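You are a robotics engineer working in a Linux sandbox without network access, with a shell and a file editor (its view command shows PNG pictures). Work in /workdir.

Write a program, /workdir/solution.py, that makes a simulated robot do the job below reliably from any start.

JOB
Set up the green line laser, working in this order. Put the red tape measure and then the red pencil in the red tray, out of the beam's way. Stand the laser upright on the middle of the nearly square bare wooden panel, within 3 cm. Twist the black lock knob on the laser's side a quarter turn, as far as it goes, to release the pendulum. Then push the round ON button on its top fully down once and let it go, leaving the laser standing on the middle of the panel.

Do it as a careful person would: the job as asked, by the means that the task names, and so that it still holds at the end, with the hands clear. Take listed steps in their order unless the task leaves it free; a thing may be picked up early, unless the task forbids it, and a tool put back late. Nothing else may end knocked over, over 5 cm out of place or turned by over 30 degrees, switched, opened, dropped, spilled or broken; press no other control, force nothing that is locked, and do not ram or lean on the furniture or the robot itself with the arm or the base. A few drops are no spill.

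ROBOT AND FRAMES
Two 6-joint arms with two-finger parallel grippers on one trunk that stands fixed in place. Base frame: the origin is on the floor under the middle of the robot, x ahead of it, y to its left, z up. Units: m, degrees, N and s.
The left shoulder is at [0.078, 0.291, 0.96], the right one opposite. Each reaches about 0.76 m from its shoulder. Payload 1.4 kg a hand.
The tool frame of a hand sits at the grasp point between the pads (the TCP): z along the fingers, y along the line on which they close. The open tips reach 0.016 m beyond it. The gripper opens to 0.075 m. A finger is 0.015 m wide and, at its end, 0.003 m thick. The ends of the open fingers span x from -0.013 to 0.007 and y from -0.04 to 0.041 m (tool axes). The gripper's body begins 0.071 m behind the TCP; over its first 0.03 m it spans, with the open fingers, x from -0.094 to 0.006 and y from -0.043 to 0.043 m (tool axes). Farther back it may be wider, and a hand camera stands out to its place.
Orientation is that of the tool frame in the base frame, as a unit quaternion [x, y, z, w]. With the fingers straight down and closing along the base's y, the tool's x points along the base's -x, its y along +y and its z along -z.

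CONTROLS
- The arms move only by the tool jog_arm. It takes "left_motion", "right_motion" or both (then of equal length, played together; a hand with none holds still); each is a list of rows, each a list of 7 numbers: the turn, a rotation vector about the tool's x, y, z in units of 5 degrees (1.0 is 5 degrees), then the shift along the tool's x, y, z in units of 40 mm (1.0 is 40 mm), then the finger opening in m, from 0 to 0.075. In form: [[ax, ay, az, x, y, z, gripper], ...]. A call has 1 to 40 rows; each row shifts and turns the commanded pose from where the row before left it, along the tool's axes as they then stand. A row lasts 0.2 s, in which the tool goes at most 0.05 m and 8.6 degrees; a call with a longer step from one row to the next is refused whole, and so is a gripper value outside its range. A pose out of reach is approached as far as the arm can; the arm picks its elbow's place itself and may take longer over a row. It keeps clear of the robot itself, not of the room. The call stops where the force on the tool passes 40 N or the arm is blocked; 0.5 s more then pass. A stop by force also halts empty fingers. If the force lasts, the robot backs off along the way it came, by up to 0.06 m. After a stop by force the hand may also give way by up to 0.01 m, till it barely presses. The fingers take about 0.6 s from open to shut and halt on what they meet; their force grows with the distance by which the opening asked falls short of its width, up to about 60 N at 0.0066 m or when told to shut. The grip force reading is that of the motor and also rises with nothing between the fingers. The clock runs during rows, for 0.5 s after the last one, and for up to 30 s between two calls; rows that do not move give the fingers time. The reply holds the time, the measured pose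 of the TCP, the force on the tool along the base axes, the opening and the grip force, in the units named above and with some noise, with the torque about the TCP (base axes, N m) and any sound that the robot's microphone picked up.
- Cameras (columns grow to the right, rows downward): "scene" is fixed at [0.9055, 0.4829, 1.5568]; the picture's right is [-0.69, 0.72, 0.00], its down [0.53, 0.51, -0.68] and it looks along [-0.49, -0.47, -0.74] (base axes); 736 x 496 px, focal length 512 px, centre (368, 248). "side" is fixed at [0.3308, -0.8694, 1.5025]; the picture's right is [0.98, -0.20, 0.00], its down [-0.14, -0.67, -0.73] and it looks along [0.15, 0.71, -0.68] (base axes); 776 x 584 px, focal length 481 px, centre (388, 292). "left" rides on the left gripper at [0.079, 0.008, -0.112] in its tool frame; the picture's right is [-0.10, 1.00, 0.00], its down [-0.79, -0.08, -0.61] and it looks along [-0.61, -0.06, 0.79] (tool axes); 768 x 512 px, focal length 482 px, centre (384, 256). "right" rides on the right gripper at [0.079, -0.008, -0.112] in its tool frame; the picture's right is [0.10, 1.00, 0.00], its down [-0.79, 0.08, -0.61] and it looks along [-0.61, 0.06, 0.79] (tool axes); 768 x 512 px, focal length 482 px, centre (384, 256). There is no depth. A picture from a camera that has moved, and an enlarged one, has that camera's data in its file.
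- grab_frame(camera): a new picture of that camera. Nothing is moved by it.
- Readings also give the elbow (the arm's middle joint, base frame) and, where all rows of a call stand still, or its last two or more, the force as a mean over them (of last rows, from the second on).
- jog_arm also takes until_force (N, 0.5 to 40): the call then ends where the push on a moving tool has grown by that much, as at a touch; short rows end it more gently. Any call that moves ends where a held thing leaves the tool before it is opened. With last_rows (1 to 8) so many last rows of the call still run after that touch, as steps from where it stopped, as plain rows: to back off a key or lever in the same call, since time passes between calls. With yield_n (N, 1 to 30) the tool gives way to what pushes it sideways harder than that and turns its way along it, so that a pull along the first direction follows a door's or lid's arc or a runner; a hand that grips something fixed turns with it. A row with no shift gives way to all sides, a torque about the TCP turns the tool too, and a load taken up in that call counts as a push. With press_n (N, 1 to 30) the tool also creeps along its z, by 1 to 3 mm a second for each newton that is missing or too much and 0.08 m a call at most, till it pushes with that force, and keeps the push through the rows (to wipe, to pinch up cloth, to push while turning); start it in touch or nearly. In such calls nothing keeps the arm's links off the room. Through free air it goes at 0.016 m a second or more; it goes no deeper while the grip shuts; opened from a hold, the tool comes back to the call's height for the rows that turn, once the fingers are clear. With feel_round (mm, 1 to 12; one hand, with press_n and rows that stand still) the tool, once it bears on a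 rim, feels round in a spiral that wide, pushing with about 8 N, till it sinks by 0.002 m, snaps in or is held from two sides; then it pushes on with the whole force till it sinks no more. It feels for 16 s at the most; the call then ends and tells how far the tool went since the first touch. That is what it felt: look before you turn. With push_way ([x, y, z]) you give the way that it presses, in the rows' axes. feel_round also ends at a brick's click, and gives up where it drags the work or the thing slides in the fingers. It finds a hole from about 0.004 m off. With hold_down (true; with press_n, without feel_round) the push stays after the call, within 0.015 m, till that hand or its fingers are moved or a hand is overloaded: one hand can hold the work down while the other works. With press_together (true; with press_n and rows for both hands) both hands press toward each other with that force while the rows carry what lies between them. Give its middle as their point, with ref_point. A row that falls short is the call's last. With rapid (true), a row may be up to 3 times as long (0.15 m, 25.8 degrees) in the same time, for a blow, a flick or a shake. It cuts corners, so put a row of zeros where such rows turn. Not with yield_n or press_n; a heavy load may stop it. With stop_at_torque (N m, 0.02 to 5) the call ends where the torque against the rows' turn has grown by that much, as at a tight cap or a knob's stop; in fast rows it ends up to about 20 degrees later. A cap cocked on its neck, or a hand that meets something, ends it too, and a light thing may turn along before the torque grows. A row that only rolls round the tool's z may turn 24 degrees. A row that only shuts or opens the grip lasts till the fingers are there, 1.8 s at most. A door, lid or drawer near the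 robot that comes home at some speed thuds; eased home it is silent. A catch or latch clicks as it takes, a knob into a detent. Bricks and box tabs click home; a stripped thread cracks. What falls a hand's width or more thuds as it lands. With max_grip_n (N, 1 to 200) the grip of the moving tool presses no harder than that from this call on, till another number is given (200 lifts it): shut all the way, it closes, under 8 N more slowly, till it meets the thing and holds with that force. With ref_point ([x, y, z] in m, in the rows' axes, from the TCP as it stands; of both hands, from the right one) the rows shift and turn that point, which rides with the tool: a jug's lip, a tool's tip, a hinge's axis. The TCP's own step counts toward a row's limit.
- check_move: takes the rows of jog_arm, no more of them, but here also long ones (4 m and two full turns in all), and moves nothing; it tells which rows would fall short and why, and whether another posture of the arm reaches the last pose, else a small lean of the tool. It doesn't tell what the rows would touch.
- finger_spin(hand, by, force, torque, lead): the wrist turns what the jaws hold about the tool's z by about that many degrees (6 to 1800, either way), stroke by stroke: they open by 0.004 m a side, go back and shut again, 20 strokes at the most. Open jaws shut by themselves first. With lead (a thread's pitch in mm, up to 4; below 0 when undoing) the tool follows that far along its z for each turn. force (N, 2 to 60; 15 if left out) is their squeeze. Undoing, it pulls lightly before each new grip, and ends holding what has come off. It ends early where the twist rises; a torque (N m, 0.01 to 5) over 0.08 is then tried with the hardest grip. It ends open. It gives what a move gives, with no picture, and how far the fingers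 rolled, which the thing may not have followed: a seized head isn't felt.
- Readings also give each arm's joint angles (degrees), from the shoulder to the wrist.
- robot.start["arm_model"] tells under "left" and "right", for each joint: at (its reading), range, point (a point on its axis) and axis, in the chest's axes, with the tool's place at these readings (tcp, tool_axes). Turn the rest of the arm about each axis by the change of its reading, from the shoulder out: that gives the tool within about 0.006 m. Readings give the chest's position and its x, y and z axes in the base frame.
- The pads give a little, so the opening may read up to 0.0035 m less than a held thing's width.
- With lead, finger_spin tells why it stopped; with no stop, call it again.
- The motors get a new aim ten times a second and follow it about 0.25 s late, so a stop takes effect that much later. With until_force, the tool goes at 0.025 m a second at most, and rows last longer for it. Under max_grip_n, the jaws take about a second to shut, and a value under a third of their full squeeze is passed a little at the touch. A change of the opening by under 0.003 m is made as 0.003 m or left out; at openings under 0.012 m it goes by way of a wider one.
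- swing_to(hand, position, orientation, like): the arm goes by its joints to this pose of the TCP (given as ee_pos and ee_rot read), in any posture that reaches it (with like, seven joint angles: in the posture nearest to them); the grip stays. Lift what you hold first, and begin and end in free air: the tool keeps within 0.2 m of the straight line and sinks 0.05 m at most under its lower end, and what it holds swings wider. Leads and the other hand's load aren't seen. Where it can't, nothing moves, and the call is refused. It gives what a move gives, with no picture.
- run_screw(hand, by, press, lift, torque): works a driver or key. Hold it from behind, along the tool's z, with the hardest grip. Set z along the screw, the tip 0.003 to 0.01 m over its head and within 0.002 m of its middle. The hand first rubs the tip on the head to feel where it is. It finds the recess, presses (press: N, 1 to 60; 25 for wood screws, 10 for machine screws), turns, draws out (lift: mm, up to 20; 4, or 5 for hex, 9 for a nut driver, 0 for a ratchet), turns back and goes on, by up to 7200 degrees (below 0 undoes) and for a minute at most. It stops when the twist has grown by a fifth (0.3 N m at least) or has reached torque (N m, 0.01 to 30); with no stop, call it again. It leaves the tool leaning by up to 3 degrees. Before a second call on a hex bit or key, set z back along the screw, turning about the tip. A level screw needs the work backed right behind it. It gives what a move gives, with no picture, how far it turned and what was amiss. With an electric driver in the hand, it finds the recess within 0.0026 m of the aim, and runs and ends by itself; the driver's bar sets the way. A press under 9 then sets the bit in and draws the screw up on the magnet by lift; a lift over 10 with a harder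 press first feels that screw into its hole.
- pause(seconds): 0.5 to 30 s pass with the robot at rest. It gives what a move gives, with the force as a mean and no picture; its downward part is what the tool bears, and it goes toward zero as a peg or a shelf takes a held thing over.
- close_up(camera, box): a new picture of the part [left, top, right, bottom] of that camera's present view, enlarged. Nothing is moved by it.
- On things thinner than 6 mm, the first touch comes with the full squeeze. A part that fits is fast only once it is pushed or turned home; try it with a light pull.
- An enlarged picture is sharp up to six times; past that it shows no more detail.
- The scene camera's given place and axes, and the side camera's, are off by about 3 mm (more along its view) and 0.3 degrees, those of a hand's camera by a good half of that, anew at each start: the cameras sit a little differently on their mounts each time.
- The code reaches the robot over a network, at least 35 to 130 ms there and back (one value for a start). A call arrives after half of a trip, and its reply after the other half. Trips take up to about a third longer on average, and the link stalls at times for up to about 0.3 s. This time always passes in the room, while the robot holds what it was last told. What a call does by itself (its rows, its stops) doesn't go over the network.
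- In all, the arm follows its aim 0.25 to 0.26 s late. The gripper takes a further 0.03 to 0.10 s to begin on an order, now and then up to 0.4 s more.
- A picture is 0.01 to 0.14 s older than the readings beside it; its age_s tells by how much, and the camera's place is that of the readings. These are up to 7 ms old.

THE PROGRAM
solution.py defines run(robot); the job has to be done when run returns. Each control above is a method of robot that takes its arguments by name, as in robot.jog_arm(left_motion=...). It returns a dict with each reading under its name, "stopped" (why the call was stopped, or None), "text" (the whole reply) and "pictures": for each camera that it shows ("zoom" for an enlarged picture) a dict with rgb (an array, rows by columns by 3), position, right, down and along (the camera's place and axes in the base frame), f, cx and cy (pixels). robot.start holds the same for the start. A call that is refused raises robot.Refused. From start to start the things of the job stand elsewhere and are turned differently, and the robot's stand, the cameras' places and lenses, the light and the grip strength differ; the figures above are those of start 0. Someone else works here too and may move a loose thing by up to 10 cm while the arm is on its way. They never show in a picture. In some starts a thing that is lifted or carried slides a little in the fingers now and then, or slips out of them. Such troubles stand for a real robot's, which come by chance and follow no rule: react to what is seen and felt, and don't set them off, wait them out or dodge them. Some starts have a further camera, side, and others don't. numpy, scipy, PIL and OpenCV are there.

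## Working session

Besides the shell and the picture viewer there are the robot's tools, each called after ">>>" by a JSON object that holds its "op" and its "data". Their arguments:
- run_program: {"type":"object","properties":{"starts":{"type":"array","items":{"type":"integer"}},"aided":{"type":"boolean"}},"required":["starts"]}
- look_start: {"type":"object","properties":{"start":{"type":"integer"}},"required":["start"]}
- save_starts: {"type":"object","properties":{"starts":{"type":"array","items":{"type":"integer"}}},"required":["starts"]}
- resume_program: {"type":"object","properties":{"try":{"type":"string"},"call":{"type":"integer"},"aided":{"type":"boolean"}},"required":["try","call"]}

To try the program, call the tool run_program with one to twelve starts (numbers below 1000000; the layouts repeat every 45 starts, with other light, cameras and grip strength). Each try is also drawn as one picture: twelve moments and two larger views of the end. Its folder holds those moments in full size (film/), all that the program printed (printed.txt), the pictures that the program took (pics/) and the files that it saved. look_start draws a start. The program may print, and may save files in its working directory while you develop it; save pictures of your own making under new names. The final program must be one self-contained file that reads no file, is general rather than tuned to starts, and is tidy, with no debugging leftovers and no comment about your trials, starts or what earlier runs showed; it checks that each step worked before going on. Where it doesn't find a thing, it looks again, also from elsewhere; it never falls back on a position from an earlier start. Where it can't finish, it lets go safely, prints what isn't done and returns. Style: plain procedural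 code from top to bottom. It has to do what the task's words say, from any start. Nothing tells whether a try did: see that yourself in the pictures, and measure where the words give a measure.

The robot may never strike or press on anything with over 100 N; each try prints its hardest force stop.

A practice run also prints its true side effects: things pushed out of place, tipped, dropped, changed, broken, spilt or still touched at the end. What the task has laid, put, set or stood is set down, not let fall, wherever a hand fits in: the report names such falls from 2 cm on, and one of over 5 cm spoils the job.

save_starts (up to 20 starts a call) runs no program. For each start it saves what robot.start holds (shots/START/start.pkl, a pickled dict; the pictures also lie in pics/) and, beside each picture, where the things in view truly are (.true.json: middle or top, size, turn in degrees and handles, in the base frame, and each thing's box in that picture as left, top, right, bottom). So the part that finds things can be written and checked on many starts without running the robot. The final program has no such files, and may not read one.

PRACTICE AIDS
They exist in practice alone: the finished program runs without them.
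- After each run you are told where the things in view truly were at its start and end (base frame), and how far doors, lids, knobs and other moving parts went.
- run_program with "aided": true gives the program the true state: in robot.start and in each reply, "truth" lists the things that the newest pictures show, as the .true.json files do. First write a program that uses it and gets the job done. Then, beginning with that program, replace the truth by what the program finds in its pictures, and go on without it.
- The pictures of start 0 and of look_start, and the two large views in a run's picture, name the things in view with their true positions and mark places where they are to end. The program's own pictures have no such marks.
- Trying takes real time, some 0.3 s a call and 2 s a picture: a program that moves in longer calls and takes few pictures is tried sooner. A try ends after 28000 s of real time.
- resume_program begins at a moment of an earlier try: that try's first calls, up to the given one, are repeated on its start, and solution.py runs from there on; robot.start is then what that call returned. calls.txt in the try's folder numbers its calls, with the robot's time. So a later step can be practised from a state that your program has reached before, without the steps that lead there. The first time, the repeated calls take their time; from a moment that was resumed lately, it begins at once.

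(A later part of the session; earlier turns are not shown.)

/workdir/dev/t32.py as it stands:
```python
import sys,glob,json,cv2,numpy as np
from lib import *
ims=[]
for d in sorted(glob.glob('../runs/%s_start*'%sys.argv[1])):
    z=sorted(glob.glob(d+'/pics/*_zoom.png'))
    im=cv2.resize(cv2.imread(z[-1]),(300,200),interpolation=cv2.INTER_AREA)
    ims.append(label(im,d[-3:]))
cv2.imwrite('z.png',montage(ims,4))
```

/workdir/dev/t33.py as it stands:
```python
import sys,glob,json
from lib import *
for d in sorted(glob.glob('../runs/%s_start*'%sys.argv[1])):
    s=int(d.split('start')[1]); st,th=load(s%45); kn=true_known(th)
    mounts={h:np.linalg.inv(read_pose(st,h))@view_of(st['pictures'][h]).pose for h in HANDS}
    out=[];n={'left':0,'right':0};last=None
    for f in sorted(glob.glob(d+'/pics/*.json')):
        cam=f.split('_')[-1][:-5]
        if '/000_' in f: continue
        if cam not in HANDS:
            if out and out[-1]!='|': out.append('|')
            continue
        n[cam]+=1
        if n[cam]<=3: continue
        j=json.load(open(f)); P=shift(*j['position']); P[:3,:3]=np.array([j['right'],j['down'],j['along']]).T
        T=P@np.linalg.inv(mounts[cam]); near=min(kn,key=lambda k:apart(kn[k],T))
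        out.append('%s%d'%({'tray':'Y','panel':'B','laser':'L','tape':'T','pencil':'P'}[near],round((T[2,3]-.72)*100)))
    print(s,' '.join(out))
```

View /workdir/dev/z.png

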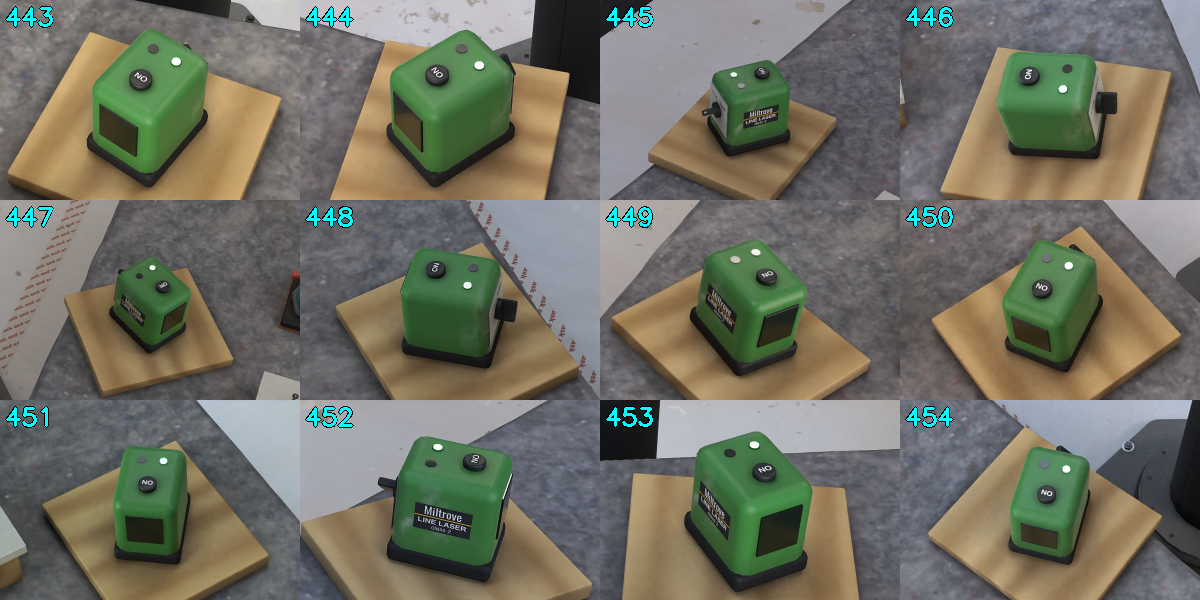

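>>> {"op": "run_program", "data": {"starts": [458,459,464,470,475,477,479,483,486,487]}}

```text
start 458: the program ran to its end; ended at 329 s after 259 calls; force stops 0; side effects: none; picture: runs/042_start458/film.png
truly, at the start (base frame, m): tape measure middle [0.593, -0.262, 0.737], turned -44.0 degrees; coffee pod tray middle [0.542, -0.496, 0.745], turned -92.0 degrees; carpenter's pencil middle [0.441, -0.306, 0.724], turned 20.0 degrees; line laser middle [0.536, 0.216, 0.77], turned 12.0 degrees; bare wood panel middle [0.477, -0.049, 0.729], turned -78.0 degrees; laser pendulum lock middle [0.547, 0.163, 0.778], turned to 0.0 degrees (shut 0.0, open 90.0); line laser power button middle [0.533, 0.23, 0.822], slid to -0.0 (shut 0.0, open 0.004)
truly, at the end (base frame, m): tape measure middle [0.509, -0.458, 0.741], turned -76.0 degrees; coffee pod tray middle [0.542, -0.497, 0.745], turned -92.0 degrees; carpenter's pencil middle [0.549, -0.509, 0.728], turned 43.0 degrees; line laser middle [0.477, -0.047, 0.788], turned -135.0 degrees; bare wood panel middle [0.477, -0.049, 0.729], turned -78.0 degrees; laser pendulum lock middle [0.439, -0.008, 0.796], turned to 90.0 degrees (shut 0.0, open 90.0); line laser power button middle [0.488, -0.058, 0.84], slid to -0.0 (shut 0.0, open 0.004)
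truly, parts that move: laser pendulum lock turns from 0 (shut) to 90 (open) degrees: 0 at the start, 0 to 90 on the way, 90 at the end; line laser power button slides from 0 (shut) to 4 (open) mm: -0 at the start, -0 to 4 on the way, -0 at the end; cordless orbital sander switch turns from 0 (shut) to 50 (open) degrees: -0 at the start, -0 to -0 on the way, -0 at the end; cordless orbital sander dust fan turns from 0 (shut) to 360 (open) degrees: 0 at the start, 0 to 0 on the way, 0 at the end; drywall screw slides from 0 (shut) to 21 (open) mm: 0 at the start, 0 to 21 on the way, 0 at the end; battery pack test button slides from 0 (shut) to 4 (open) mm: -0 at the start, -0 to -0 on the way, -0 at the end; battery pack release latch turns from 0 (shut) to 14 (open) degrees: -0 at the start, -0 to -0 on the way, -0 at the end; cordless drill driver trigger slides from 0 (shut) to 8 (open) mm: -0 at the start, -0 to -0 on the way, -0 at the end

start 459: the program ran to its end; ended at 344 s after 270 calls; force stops 0; side effects: none; picture: runs/042_start459/film.png
truly, at the start (base frame, m): tape measure middle [0.414, -0.284, 0.737], turned 72.0 degrees; coffee pod tray middle [0.468, -0.53, 0.745], turned -82.0 degrees; carpenter's pencil middle [0.535, -0.265, 0.724], turned 54.0 degrees; line laser middle [0.53, 0.275, 0.77], turned 132.0 degrees; bare wood panel middle [0.538, -0.054, 0.729], turned -6.0 degrees; laser pendulum lock middle [0.57, 0.311, 0.778], turned to 0.0 degrees (shut 0.0, open 90.0); line laser power button middle [0.519, 0.265, 0.822], slid to -0.0 (shut 0.0, open 0.004)
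truly, at the end (base frame, m): tape measure middle [0.508, -0.561, 0.741], turned 82.0 degrees; coffee pod tray middle [0.467, -0.53, 0.745], turned -82.0 degrees; carpenter's pencil middle [0.435, -0.543, 0.728], turned -82.0 degrees; line laser middle [0.535, -0.057, 0.788], turned -121.0 degrees; bare wood panel middle [0.538, -0.054, 0.729], turned -6.0 degrees; laser pendulum lock middle [0.489, -0.029, 0.796], turned to 90.0 degrees (shut 0.0, open 90.0); line laser power button middle [0.548, -0.065, 0.84], slid to -0.0 (shut 0.0, open 0.004)
truly, parts that move: laser pendulum lock turns from 0 (shut) to 90 (open) degrees: 0 at the start, 0 to 90 on the way, 90 at the end; line laser power button slides from 0 (shut) to 4 (open) mm: -0 at the start, -0 to 4 on the way, -0 at the end; cordless orbital sander switch turns from 0 (shut) to 50 (open) degrees: -0 at the start, -0 to -0 on the way, -0 at the end; cordless orbital sander dust fan turns from 0 (shut) to 360 (open) degrees: 0 at the start, 0 to 0 on the way, 0 at the end; drywall screw slides from 0 (shut) to 21 (open) mm: 0 at the start, 0 to 21 on the way, 21 at the end; battery pack test button slides from 0 (shut) to 4 (open) mm: -0 at the start, -0 to -0 on the way, -0 at the end; battery pack release latch turns from 0 (shut) to 14 (open) degrees: -0 at the start, -0 to -0 on the way, -0 at the end; cordless drill driver trigger slides from 0 (shut) to 8 (open) mm: -0 at the start, -0 to -0 on the way, -0 at the end

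start 464: the program ran to its end; ended at 284 s after 214 calls; force stops 0; side effects: none; picture: runs/042_start464/film.png
truly, at the start (base frame, m): tape measure middle [0.557, -0.311, 0.737], turned -150.0 degrees; coffee pod tray middle [0.569, -0.5, 0.745], turned 171.0 degrees; carpenter's pencil middle [0.687, -0.142, 0.724], turned 81.0 degrees; line laser middle [0.574, 0.239, 0.77], turned -69.0 degrees; bare wood panel middle [0.531, 0.019, 0.729], turned -173.0 degrees; laser pendulum lock middle [0.523, 0.219, 0.778], turned to 0.0 degrees (shut 0.0, open 90.0); line laser power button middle [0.588, 0.244, 0.822], slid to -0.0 (shut 0.0, open 0.004)
truly, at the end (base frame, m): tape measure middle [0.511, -0.47, 0.741], turned -174.0 degrees; coffee pod tray middle [0.569, -0.5, 0.745], turned 171.0 degrees; carpenter's pencil middle [0.6, -0.504, 0.728], turned 21.0 degrees; line laser middle [0.532, 0.021, 0.788], turned -120.0 degrees; bare wood panel middle [0.531, 0.019, 0.729], turned -173.0 degrees; laser pendulum lock middle [0.485, 0.048, 0.796], turned to 90.0 degrees (shut 0.0, open 90.0); line laser power button middle [0.545, 0.014, 0.84], slid to -0.0 (shut 0.0, open 0.004)
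truly, parts that move: laser pendulum lock turns from 0 (shut) to 90 (open) degrees: 0 at the start, 0 to 90 on the way, 90 at the end; line laser power button slides from 0 (shut) to 4 (open) mm: -0 at the start, -0 to 4 on the way, -0 at the end; cordless orbital sander switch turns from 0 (shut) to 50 (open) degrees: -0 at the start, -0 to -0 on the way, -0 at the end; cordless orbital sander dust fan turns from 0 (shut) to 360 (open) degrees: 0 at the start, 0 to 0 on the way, 0 at the end; drywall screw slides from 0 (shut) to 21 (open) mm: 0 at the start, 0 to 21 on the way, 0 at the end; battery pack test button slides from 0 (shut) to 4 (open) mm: -0 at the start, -0 to -0 on the way, -0 at the end; battery pack release latch turns from 0 (shut) to 14 (open) degrees: -0 at the start, -0 to -0 on the way, -0 at the end; cordless drill driver trigger slides from 0 (shut) to 8 (open) mm: -0 at the start, -0 to -0 on the way, -0 at the end

start 470: the program ran to its end; ended at 268 s after 216 calls; force stops 0; side effects: none; picture: runs/042_start470/film.png
truly, at the start (base frame, m): tape measure middle [0.562, -0.219, 0.737], turned 82.0 degrees; coffee pod tray middle [0.551, -0.485, 0.745], turned 101.0 degrees; carpenter's pencil middle [0.467, -0.226, 0.724], turned -81.0 degrees; line laser middle [0.659, 0.135, 0.77], turned -52.0 degrees; bare wood panel middle [0.59, -0.04, 0.729], turned 180.0 degrees; laser pendulum lock middle [0.616, 0.101, 0.778], turned to 0.0 degrees (shut 0.0, open 90.0); line laser power button middle [0.671, 0.144, 0.822], slid to -0.0 (shut 0.0, open 0.004)
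truly, at the end (base frame, m): tape measure middle [0.527, -0.524, 0.741], turned 87.0 degrees; coffee pod tray middle [0.55, -0.486, 0.745], turned 101.0 degrees; carpenter's pencil middle [0.563, -0.467, 0.728], turned -49.0 degrees; line laser middle [0.589, -0.039, 0.788], turned -116.0 degrees; bare wood panel middle [0.59, -0.04, 0.729], turned 180.0 degrees; laser pendulum lock middle [0.54, -0.016, 0.796], turned to 90.0 degrees (shut 0.0, open 90.0); line laser power button middle [0.602, -0.046, 0.84], slid to -0.0 (shut 0.0, open 0.004)
truly, parts that move: laser pendulum lock turns from 0 (shut) to 90 (open) degrees: 0 at the start, 0 to 90 on the way, 90 at the end; line laser power button slides from 0 (shut) to 4 (open) mm: -0 at the start, -0 to 4 on the way, -0 at the end; cordless orbital sander switch turns from 0 (shut) to 50 (open) degrees: -0 at the start, -0 to -0 on the way, -0 at the end; cordless orbital sander dust fan turns from 0 (shut) to 360 (open) degrees: 0 at the start, 0 to 0 on the way, 0 at the end; drywall screw slides from 0 (shut) to 21 (open) mm: 0 at the start, 0 to 21 on the way, 21 at the end; battery pack test button slides from 0 (shut) to 4 (open) mm: -0 at the start, -0 to -0 on the way, -0 at the end; battery pack release latch turns from 0 (shut) to 14 (open) degrees: -0 at the start, -0 to -0 on the way, -0 at the end; cordless drill driver trigger slides from 0 (shut) to 8 (open) mm: -0 at the start, -0 to -0 on the way, -0 at the end

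start 475: the program ran to its end; ended at 354 s after 277 calls; force stops 0; side effects: none; picture: runs/042_start475/film.png
truly, at the start (base frame, m): tape measure middle [0.599, -0.162, 0.737], turned -12.0 degrees; coffee pod tray middle [0.558, -0.387, 0.745], turned -20.0 degrees; carpenter's pencil middle [0.568, -0.09, 0.724], turned -180.0 degrees; line laser middle [0.487, 0.293, 0.77], turned 109.0 degrees; bare wood panel middle [0.537, 0.054, 0.729], turned 65.0 degrees; laser pendulum lock middle [0.538, 0.311, 0.778], turned to 0.0 degrees (shut 0.0, open 90.0); line laser power button middle [0.473, 0.288, 0.822], slid to -0.0 (shut 0.0, open 0.004)
truly, at the end (base frame, m): tape measure middle [0.62, -0.393, 0.741], turned 3.0 degrees; coffee pod tray middle [0.557, -0.389, 0.745], turned -20.0 degrees; carpenter's pencil middle [0.526, -0.427, 0.728], turned 160.0 degrees; line laser middle [0.537, 0.057, 0.788], turned -67.0 degrees; bare wood panel middle [0.538, 0.054, 0.729], turned 65.0 degrees; line laser power button middle [0.551, 0.063, 0.84], slid to -0.0 (shut 0.0, open 0.004)
truly, parts that move: laser pendulum lock turns from 0 (shut) to 90 (open) degrees: 0 at the start, 0 to 90 on the way, 90 at the end; line laser power button slides from 0 (shut) to 4 (open) mm: -0 at the start, -0 to 4 on the way, -0 at the end; cordless orbital sander switch turns from 0 (shut) to 50 (open) degrees: -0 at the start, -0 to -0 on the way, -0 at the end; drywall screw slides from 0 (shut) to 21 (open) mm: 0 at the start, 0 to 21 on the way, 21 at the end; cordless orbital sander dust fan turns from 0 (shut) to 360 (open) degrees: 0 at the start, 0 to 0 on the way, 0 at the end; battery pack test button slides from 0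 (shut) to 4 (open) mm: -0 at the start, -0 to -0 on the way, -0 at the end; battery pack release latch turns from 0 (shut) to 14 (open) degrees: -0 at the start, -0 to -0 on the way, -0 at the end; cordless drill driver trigger slides from 0 (shut) to 8 (open) mm: -0 at the start, -0 to -0 on the way, -0 at the end

start 477: the program ran to its end; ended at 266 s after 201 calls; force stops 0; side effects: none; picture: runs/042_start477/film.png
truly, at the start (base frame, m): tape measure middle [0.184, -0.464, 0.737], turned 78.0 degrees; coffee pod tray middle [0.03, -0.629, 0.745], turned 146.0 degrees; carpenter's pencil middle [0.245, -0.422, 0.724], turned 131.0 degrees; line laser middle [0.427, -0.12, 0.77], turned -22.0 degrees; bare wood panel middle [0.292, -0.303, 0.729], turned 45.0 degrees; laser pendulum lock middle [0.407, -0.171, 0.778], turned to 0.0 degrees (shut 0.0, open 90.0); line laser power button middle [0.433, -0.106, 0.822], slid to -0.0 (shut 0.0, open 0.004); drywall screw middle [0.435, -0.52, 0.78], slid to 0.0 (shut 0.0, open 0.021); drywall screw middle [0.378, -0.576, 0.78], slid to 0.0 (shut 0.0, open 0.021); drywall screw middle [0.322, -0.633, 0.78], slid to 0.0 (shut 0.0, open 0.021); cordless orbital sander switch middle [0.566, -0.34, 0.786], turned to -0.0 degrees (shut 0.0, open 50.0); plasterboard screw sample middle [0.41, -0.608, 0.748], turned -135.0 degrees; drywall screw middle [0.499, -0.583, 0.759], slid to 0.021 (shut 0.0, open 0.021); battery pack release latch middle [0.229, -0.693, 0.75], turned to -0.0 degrees (shut 0.0, open 14.0); cordless orbital sander middle [0.623, -0.397, 0.779], turned -135.0 degrees; cordless orbital sander dust fan middle [0.601, -0.375, 0.742], turned to 0.0 degrees (shut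 0.0, open 360.0)
truly, at the end (base frame, m): tape measure middle [0.101, -0.631, 0.741], turned 24.0 degrees; coffee pod tray middle [0.03, -0.629, 0.745], turned 146.0 degrees; carpenter's pencil middle [0.014, -0.602, 0.728], turned 100.0 degrees; line laser middle [0.29, -0.303, 0.788], turned 164.0 degrees; bare wood panel middle [0.292, -0.303, 0.729], turned 45.0 degrees; laser pendulum lock middle [0.305, -0.251, 0.796], turned to 90.0 degrees (shut 0.0, open 90.0); line laser power button middle [0.286, -0.317, 0.84], slid to -0.0 (shut 0.0, open 0.004); drywall screw middle [0.435, -0.52, 0.78], slid to 0.0 (shut 0.0, open 0.021); drywall screw middle [0.378, -0.576, 0.78], slid to 0.0 (shut 0.0, open 0.021); drywall screw middle [0.322, -0.633, 0.78], slid to 0.0 (shut 0.0, open 0.021); plasterboard screw sample middle [0.41, -0.608, 0.748], turned -135.0 degrees; cordless orbital sander switch middle [0.566, -0.34, 0.786], turned to -0.0 degrees (shut 0.0, open 50.0); drywall screw middle [0.499, -0.583, 0.759], slid to 0.021 (shut 0.0, open 0.021); battery pack release latch middle [0.229, -0.693, 0.75], turned to -0.0 degrees (shut 0.0, open 14.0); drywall screw middle [0.385, -0.697, 0.759], slid to 0.021 (shut 0.0, open 0.021); battery pack test button middle [0.632, -0.448, 0.816], slid to -0.0 (shut 0.0, open 0.004)
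truly, parts that move: laser pendulum lock turns from 0 (shut) to 90 (open) degrees: 0 at the start, 0 to 90 on the way, 90 at the end; line laser power button slides from 0 (shut) to 4 (open) mm: -0 at the start, -0 to 4 on the way, -0 at the end; drywall screw slides from 0 (shut) to 21 (open) mm: 0 at the start, 0 to 21 on the way, 21 at the end; cordless orbital sander switch turns from 0 (shut) to 50 (open) degrees: -0 at the start, -0 to -0 on the way, -0 at the end; battery pack release latch turns from 0 (shut) to 14 (open) degrees: -0 at the start, -0 to -0 on the way, -0 at the end; cordless orbital sander dust fan turns from 0 (shut) to 360 (open) degrees: 0 at the start, 0 to 0 on the way, 0 at the end; battery pack test button slides from 0 (shut) to 4 (open) mm: -0 at the start, -0 to -0 on the way, -0 at the end; cordless drill driver trigger slides from 0 (shut) to 8 (open) mm: -0 at the start, -0 to -0 on the way, -0 at the end

start 479: the program ran to its end; ended at 319 s after 242 calls; force stops 0; side effects: none; picture: runs/042_start479/film.png
truly, at the start (base frame, m): tape measure middle [0.529, -0.217, 0.737], turned 139.0 degrees; coffee pod tray middle [0.528, -0.522, 0.745], turned 1.0 degrees; carpenter's pencil middle [0.621, -0.135, 0.724], turned 171.0 degrees; line laser middle [0.503, 0.281, 0.77], turned 75.0 degrees; bare wood panel middle [0.583, 0.074, 0.729], turned 53.0 degrees; laser pendulum lock middle [0.556, 0.267, 0.778], turned to 0.0 degrees (shut 0.0, open 90.0); line laser power button middle [0.489, 0.285, 0.822], slid to -0.0 (shut 0.0, open 0.004)
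truly, at the end (base frame, m): tape measure middle [0.59, -0.543, 0.741], turned 167.0 degrees; coffee pod tray middle [0.528, -0.522, 0.745], turned 1.0 degrees; carpenter's pencil middle [0.514, -0.493, 0.728], turned -164.0 degrees; line laser middle [0.584, 0.077, 0.788], turned -75.0 degrees; bare wood panel middle [0.583, 0.074, 0.729], turned 53.0 degrees; laser pendulum lock middle [0.532, 0.062, 0.796], turned to 90.0 degrees (shut 0.0, open 90.0); line laser power button middle [0.599, 0.081, 0.84], slid to -0.0 (shut 0.0, open 0.004)
truly, parts that move: laser pendulum lock turns from 0 (shut) to 90 (open) degrees: 0 at the start, 0 to 90 on the way, 90 at the end; line laser power button slides from 0 (shut) to 4 (open) mm: -0 at the start, -0 to 4 on the way, -0 at the end; cordless orbital sander switch turns from 0 (shut) to 50 (open) degrees: -0 at the start, -0 to -0 on the way, -0 at the end; cordless orbital sander dust fan turns from 0 (shut) to 360 (open) degrees: 0 at the start, 0 to 0 on the way, 0 at the end; drywall screw slides from 0 (shut) to 21 (open) mm: 0 at the start, 0 to 21 on the way, 0 at the end; battery pack test button slides from 0 (shut) to 4 (open) mm: -0 at the start, -0 to -0 on the way, -0 at the end; battery pack release latch turns from 0 (shut) to 14 (open) degrees: -0 at the start, -0 to -0 on the way, -0 at the end; cordless drill driver trigger slides from 0 (shut) to 8 (open) mm: -0 at the start, -0 to -0 on the way, -0 at the end

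start 483: the program ran to its end; ended at 300 s after 239 calls; force stops 0; side effects: none; picture: runs/042_start483/film.png
truly, at the start (base frame, m): tape measure middle [0.436, -0.123, 0.737], turned -111.0 degrees; coffee pod tray middle [0.468, -0.437, 0.745], turned 123.0 degrees; carpenter's pencil middle [0.55, -0.135, 0.724], turned -67.0 degrees; line laser middle [0.391, 0.268, 0.77], turned 98.0 degrees; bare wood panel middle [0.46, 0.065, 0.729], turned -92.0 degrees; laser pendulum lock middle [0.445, 0.276, 0.778], turned to 0.0 degrees (shut 0.0, open 90.0); line laser power button middle [0.376, 0.266, 0.822], slid to -0.0 (shut 0.0, open 0.004); cordless orbital sander switch middle [0.64, 0.21, 0.786], turned to -0.0 degrees (shut 0.0, open 50.0)
truly, at the end (base frame, m): tape measure middle [0.518, -0.454, 0.741], turned -70.0 degrees; coffee pod tray middle [0.468, -0.437, 0.745], turned 124.0 degrees; carpenter's pencil middle [0.438, -0.469, 0.728], turned -57.0 degrees; line laser middle [0.463, 0.068, 0.788], turned -39.0 degrees; bare wood panel middle [0.46, 0.065, 0.729], turned -92.0 degrees; laser pendulum lock middle [0.429, 0.026, 0.796], turned to 90.0 degrees (shut 0.0, open 90.0); line laser power button middle [0.472, 0.079, 0.84], slid to -0.0 (shut 0.0, open 0.004)
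truly, parts that move: laser pendulum lock turns from 0 (shut) to 90 (open) degrees: 0 at the start, 0 to 90 on the way, 90 at the end; line laser power button slides from 0 (shut) to 4 (open) mm: -0 at the start, -0 to 4 on the way, -0 at the end; cordless orbital sander switch turns from 0 (shut) to 50 (open) degrees: -0 at the start, -0 to -0 on the way, -0 at the end; drywall screw slides from 0 (shut) to 21 (open) mm: 0 at the start, 0 to 21 on the way, 0 at the end; cordless orbital sander dust fan turns from 0 (shut) to 360 (open) degrees: 0 at the start, 0 to 0 on the way, 0 at the end; battery pack release latch turns from 0 (shut) to 14 (open) degrees: -0 at the start, -0 to -0 on the way, -0 at the end; battery pack test button slides from 0 (shut) to 4 (open) mm: -0 at the start, -0 to -0 on the way, -0 at the end; cordless drill driver trigger slides from 0 (shut) to 8 (open) mm: -0 at the start, -0 to -0 on the way, -0 at the end

start 486: the program ran to its end; ended at 290 s after 234 calls; force stops 0; side effects: none; picture: runs/042_start486/film.png
truly, at the start (base frame, m): tape measure middle [0.444, -0.217, 0.737], turned 25.0 degrees; coffee pod tray middle [0.541, -0.434, 0.745], turned -75.0 degrees; carpenter's pencil middle [0.605, -0.168, 0.724], turned -72.0 degrees; line laser middle [0.433, 0.36, 0.77], turned 153.0 degrees; bare wood panel middle [0.531, 0.052, 0.729], turned -7.0 degrees; laser pendulum lock middle [0.458, 0.408, 0.778], turned to 0.0 degrees (shut 0.0, open 90.0); line laser power button middle [0.426, 0.346, 0.822], slid to -0.0 (shut 0.0, open 0.004); cordless orbital sander switch middle [0.69, 0.21, 0.786], turned to -0.0 degrees (shut 0.0, open 50.0)
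truly, at the end (base frame, m): tape measure middle [0.52, -0.486, 0.741], turned 0.0 degrees; coffee pod tray middle [0.54, -0.435, 0.745], turned -75.0 degrees; carpenter's pencil middle [0.578, -0.439, 0.728], turned -60.0 degrees; line laser middle [0.533, 0.048, 0.788], turned -53.0 degrees; bare wood panel middle [0.531, 0.052, 0.729], turned -7.0 degrees; laser pendulum lock middle [0.49, 0.016, 0.796], turned to 90.0 degrees (shut 0.0, open 90.0); line laser power button middle [0.545, 0.057, 0.84], slid to -0.0 (shut 0.0, open 0.004)
truly, parts that move: laser pendulum lock turns from 0 (shut) to 90 (open) degrees: 0 at the start, 0 to 90 on the way, 90 at the end; line laser power button slides from 0 (shut) to 4 (open) mm: -0 at the start, -0 to 4 on the way, -0 at the end; cordless orbital sander switch turns from 0 (shut) to 50 (open) degrees: -0 at the start, -0 to -0 on the way, -0 at the end; cordless orbital sander dust fan turns from 0 (shut) to 360 (open) degrees: 0 at the start, 0 to 0 on the way, 0 at the end; drywall screw slides from 0 (shut) to 21 (open) mm: 0 at the start, 0 to 21 on the way, 0 at the end; battery pack test button slides from 0 (shut) to 4 (open) mm: -0 at the start, -0 to -0 on the way, -0 at the end; battery pack release latch turns from 0 (shut) to 14 (open) degrees: -0 at the start, -0 to -0 on the way, -0 at the end; cordless drill driver trigger slides from 0 (shut) to 8 (open) mm: -0 at the start, -0 to -0 on the way, -0 at the end

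start 487: the program ran to its end; ended at 302 s after 231 calls; force stops 0; side effects: none; picture: runs/042_start487/film.png
truly, at the start (base frame, m): tape measure middle [0.517, -0.134, 0.737], turned 41.0 degrees; coffee pod tray middle [0.548, -0.436, 0.745], turned -92.0 degrees; carpenter's pencil middle [0.618, -0.192, 0.724], turned 86.0 degrees; line laser middle [0.654, 0.264, 0.77], turned -55.0 degrees; bare wood panel middle [0.519, 0.075, 0.729], turned -83.0 degrees; laser pendulum lock middle [0.61, 0.233, 0.778], turned to 0.0 degrees (shut 0.0, open 90.0); line laser power button middle [0.666, 0.273, 0.822], slid to -0.0 (shut 0.0, open 0.004)
truly, at the end (base frame, m): tape measure middle [0.513, -0.471, 0.741], turned 88.0 degrees; coffee pod tray middle [0.548, -0.437, 0.745], turned -92.0 degrees; carpenter's pencil middle [0.564, -0.422, 0.728], turned -47.0 degrees; line laser middle [0.52, 0.077, 0.788], turned -62.0 degrees; bare wood panel middle [0.519, 0.075, 0.729], turned -83.0 degrees; laser pendulum lock middle [0.472, 0.052, 0.796], turned to 90.0 degrees (shut 0.0, open 90.0); line laser power button middle [0.533, 0.085, 0.84], slid to -0.0 (shut 0.0, open 0.004)
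truly, parts that move: laser pendulum lock turns from 0 (shut) to 90 (open) degrees: 0 at the start, 0 to 90 on the way, 90 at the end; line laser power button slides from 0 (shut) to 4 (open) mm: -0 at the start, -0 to 4 on the way, -0 at the end; cordless orbital sander switch turns from 0 (shut) to 50 (open) degrees: -0 at the start, -0 to -0 on the way, -0 at the end; cordless orbital sander dust fan turns from 0 (shut) to 360 (open) degrees: 0 at the start, 0 to 0 on the way, 0 at the end; drywall screw slides from 0 (shut) to 21 (open) mm: 0 at the start, 0 to 21 on the way, 0 at the end; battery pack test button slides from 0 (shut) to 4 (open) mm: -0 at the start, -0 to -0 on the way, -0 at the end; battery pack release latch turns from 0 (shut) to 14 (open) degrees: -0 at the start, -0 to -0 on the way, -0 at the end; cordless drill driver trigger slides from 0 (shut) to 8 (open) mm: -0 at the start, -0 to -0 on the way, -0 at the end
```

```bash
cd /workdir/dev; export OMP_NUM_THREADS=1; cmp ../solution.py ../runs/042_start487/solution.py && echo same file; cat ../runs/042_start*/printed.txt | head; python t33.py 042 | cut -c1-220; python t32.py 042; grep -nE "open\(|pickle|truth|import |# dev|start [0-9]" ../solution.py; sed -n 1,14p ../solution.py
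```

```text
same file
458 T15 T8 T6 | Y9 | P16 P5 P4 | Y8 | L15 L14 L13 L9 L10 L10 L11 B11 B11 B10 B10 B10 | B15 B17 B16 | B15 B17 B15 B10 B10 B11 B11 B11 | B12 B10 B10 B10 | B20 B17 B16 |
459 T15 T7 T6 | Y8 | P15 P5 | T14 T5 T3 | Y8 | L15 L12 L11 L8 L10 L10 L10 L11 L10 L10 B10 B11 B10 B11 B11 B10 | B15 B15 B15 B8 B10 B10 B10 B10 | B11 B10 B9 B10 | B19 B17 B15 |
464 T15 T8 T6 | Y9 | T16 P6 P5 | T15 P5 P4 | Y9 | L14 L14 L14 L8 L10 L11 L11 B10 B10 B11 B10 B10 | B11 B10 B10 B10 | B20 B18 B16 |
470 P15 T7 T6 | Y8 | P15 P5 P4 | Y8 | B15 L12 | L15 L12 L11 L7 L10 L11 L11 L11 B11 B11 B11 B11 | B10 B10 B9 B10 | B18 B17 B15 |
475 P14 T7 | T14 T7 T6 T15 | T15 T7 T6 | Y8 | P15 P4 P3 | Y8 | L14 L14 L13 L9 L10 L11 L10 B11 B11 B11 B11 B10 | P14 P12 B11 B8 B9 B9 B9 | B10 B9 B8 B9 | B19 B17 B15 |
477 T15 T8 T6 | Y9 | P15 P5 P4 | Y9 | L15 L15 L13 L9 L11 L11 L11 B11 B11 B11 B11 B11 | L10 B10 B9 B10 | B20 B17 B16 |
479 T15 T7 T5 | Y8 | T15 P5 | T15 T5 T3 | Y8 | L15 L15 L14 L9 L11 L11 L11 | L15 L14 L13 L9 L10 L11 L10 L11 B10 B11 B11 B11 | B9 B9 B9 B8 | B19 B17 B16 |
483 T15 T7 T6 T19 | T15 T7 T6 T18 | T15 T7 T6 | Y8 | P15 P5 P4 | Y8 | L15 L15 L13 L10 L11 L11 L11 B11 B11 B11 B11 B11 | B10 B9 B9 T10 | B20 B17 B16 |
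486 T15 T7 T6 | Y9 | P16 P6 P5 | T15 P5 P4 | Y8 | L15 L14 L13 L9 L10 L10 L10 L10 L10 B10 B10 B10 B10 B10 B10 B10 | B11 B11 B9 B10 | B19 B18 B16 |
487 T15 T7 | T15 T7 T6 | Y9 | P15 P6 P4 | P15 P5 P4 | Y8 | L15 L14 L13 L7 L11 L11 L11 B11 B11 B11 B11 B11 | B10 B9 B9 B10 | B20 B18 B16 |
9:from itertools import product
10:from types import SimpleNamespace
12:import cv2
13:import numpy as np
14:from scipy import ndimage
15:from scipy.optimize import least_squares
16:from scipy.spatial import cKDTree
17:from scipy.spatial.transform import Rotation
"""Set up the line laser: clear the tape measure and the pencil into the tray, stand the laser
on the panel, free its pendulum and switch it on.

Things are found by fitting their shapes to colour outlines in the pictures. The hands' readings
are corrected by matching the bench cloth's pattern between the hand cameras and the scene camera.
Poses are 4 x 4 matrices in the base frame; a thing's origin is the middle of its foot.
Lengths are in metres, angles in degrees.
"""
from itertools import product
from types import SimpleNamespace

import cv2
import numpy as np
from scipy import ndimage
```

View /workdir/dev/z.png

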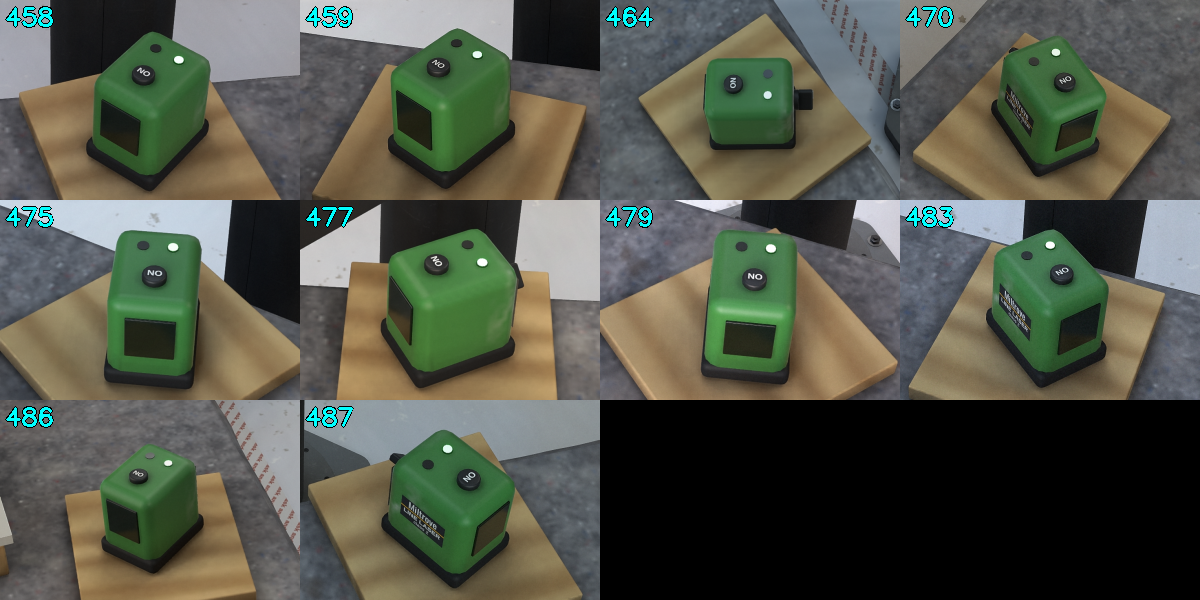

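```bash
cd /workdir/dev; export OMP_NUM_THREADS=1; python - <<'E'
import glob,cv2,numpy as np
def pick(s,cam,idx):
    fs=[f for f in sorted(glob.glob('../runs/042_start%d/pics/*_%s.png'%(s,cam))) if '/000_' not in f][3:]
    return [fs[i] for i in idx]
fs=pick(475,'right',[4,5])+pick(483,'right',[2,3,7])
L=[f for f in sorted(glob.glob('../runs/042_start479/pics/*_left.png')) if '/000_' not in f][3:]
fs+=L[3:8]
ims=[]
for f in fs:
    im=cv2.resize(cv2.imread(f),(300,200)); cv2.putText(im,f.split('start')[1][:3]+' '+f.split('/')[-1][:3],(4,16),0,0.55,(0,255,255),2); ims.append(im)
cv2.imwrite('z.png',np.vstack([np.hstack(ims[:5]),np.hstack(ims[5:10])]))
E
```

```text
(no output)
```

View /workdir/dev/z.png

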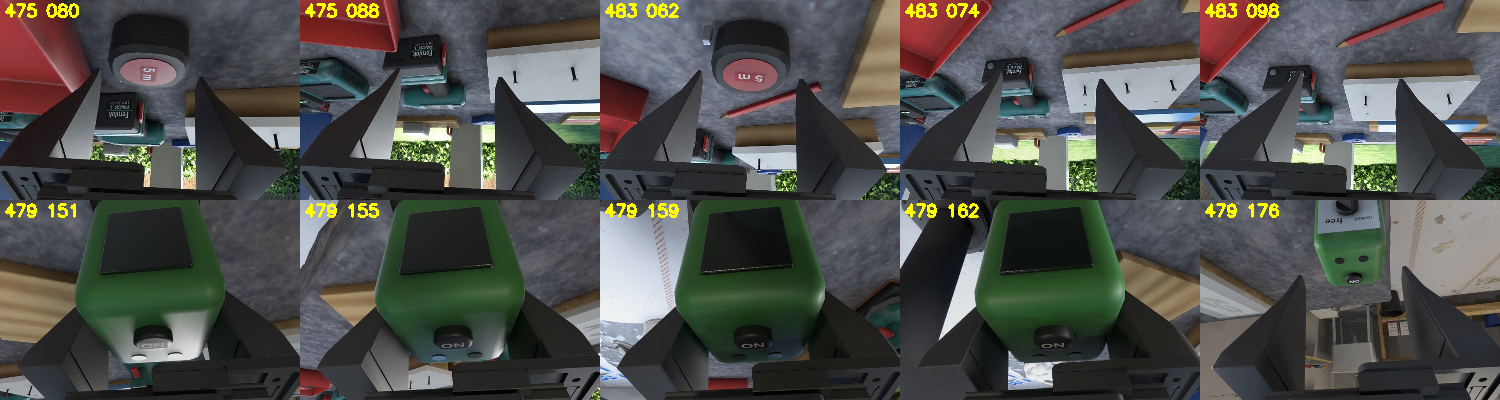

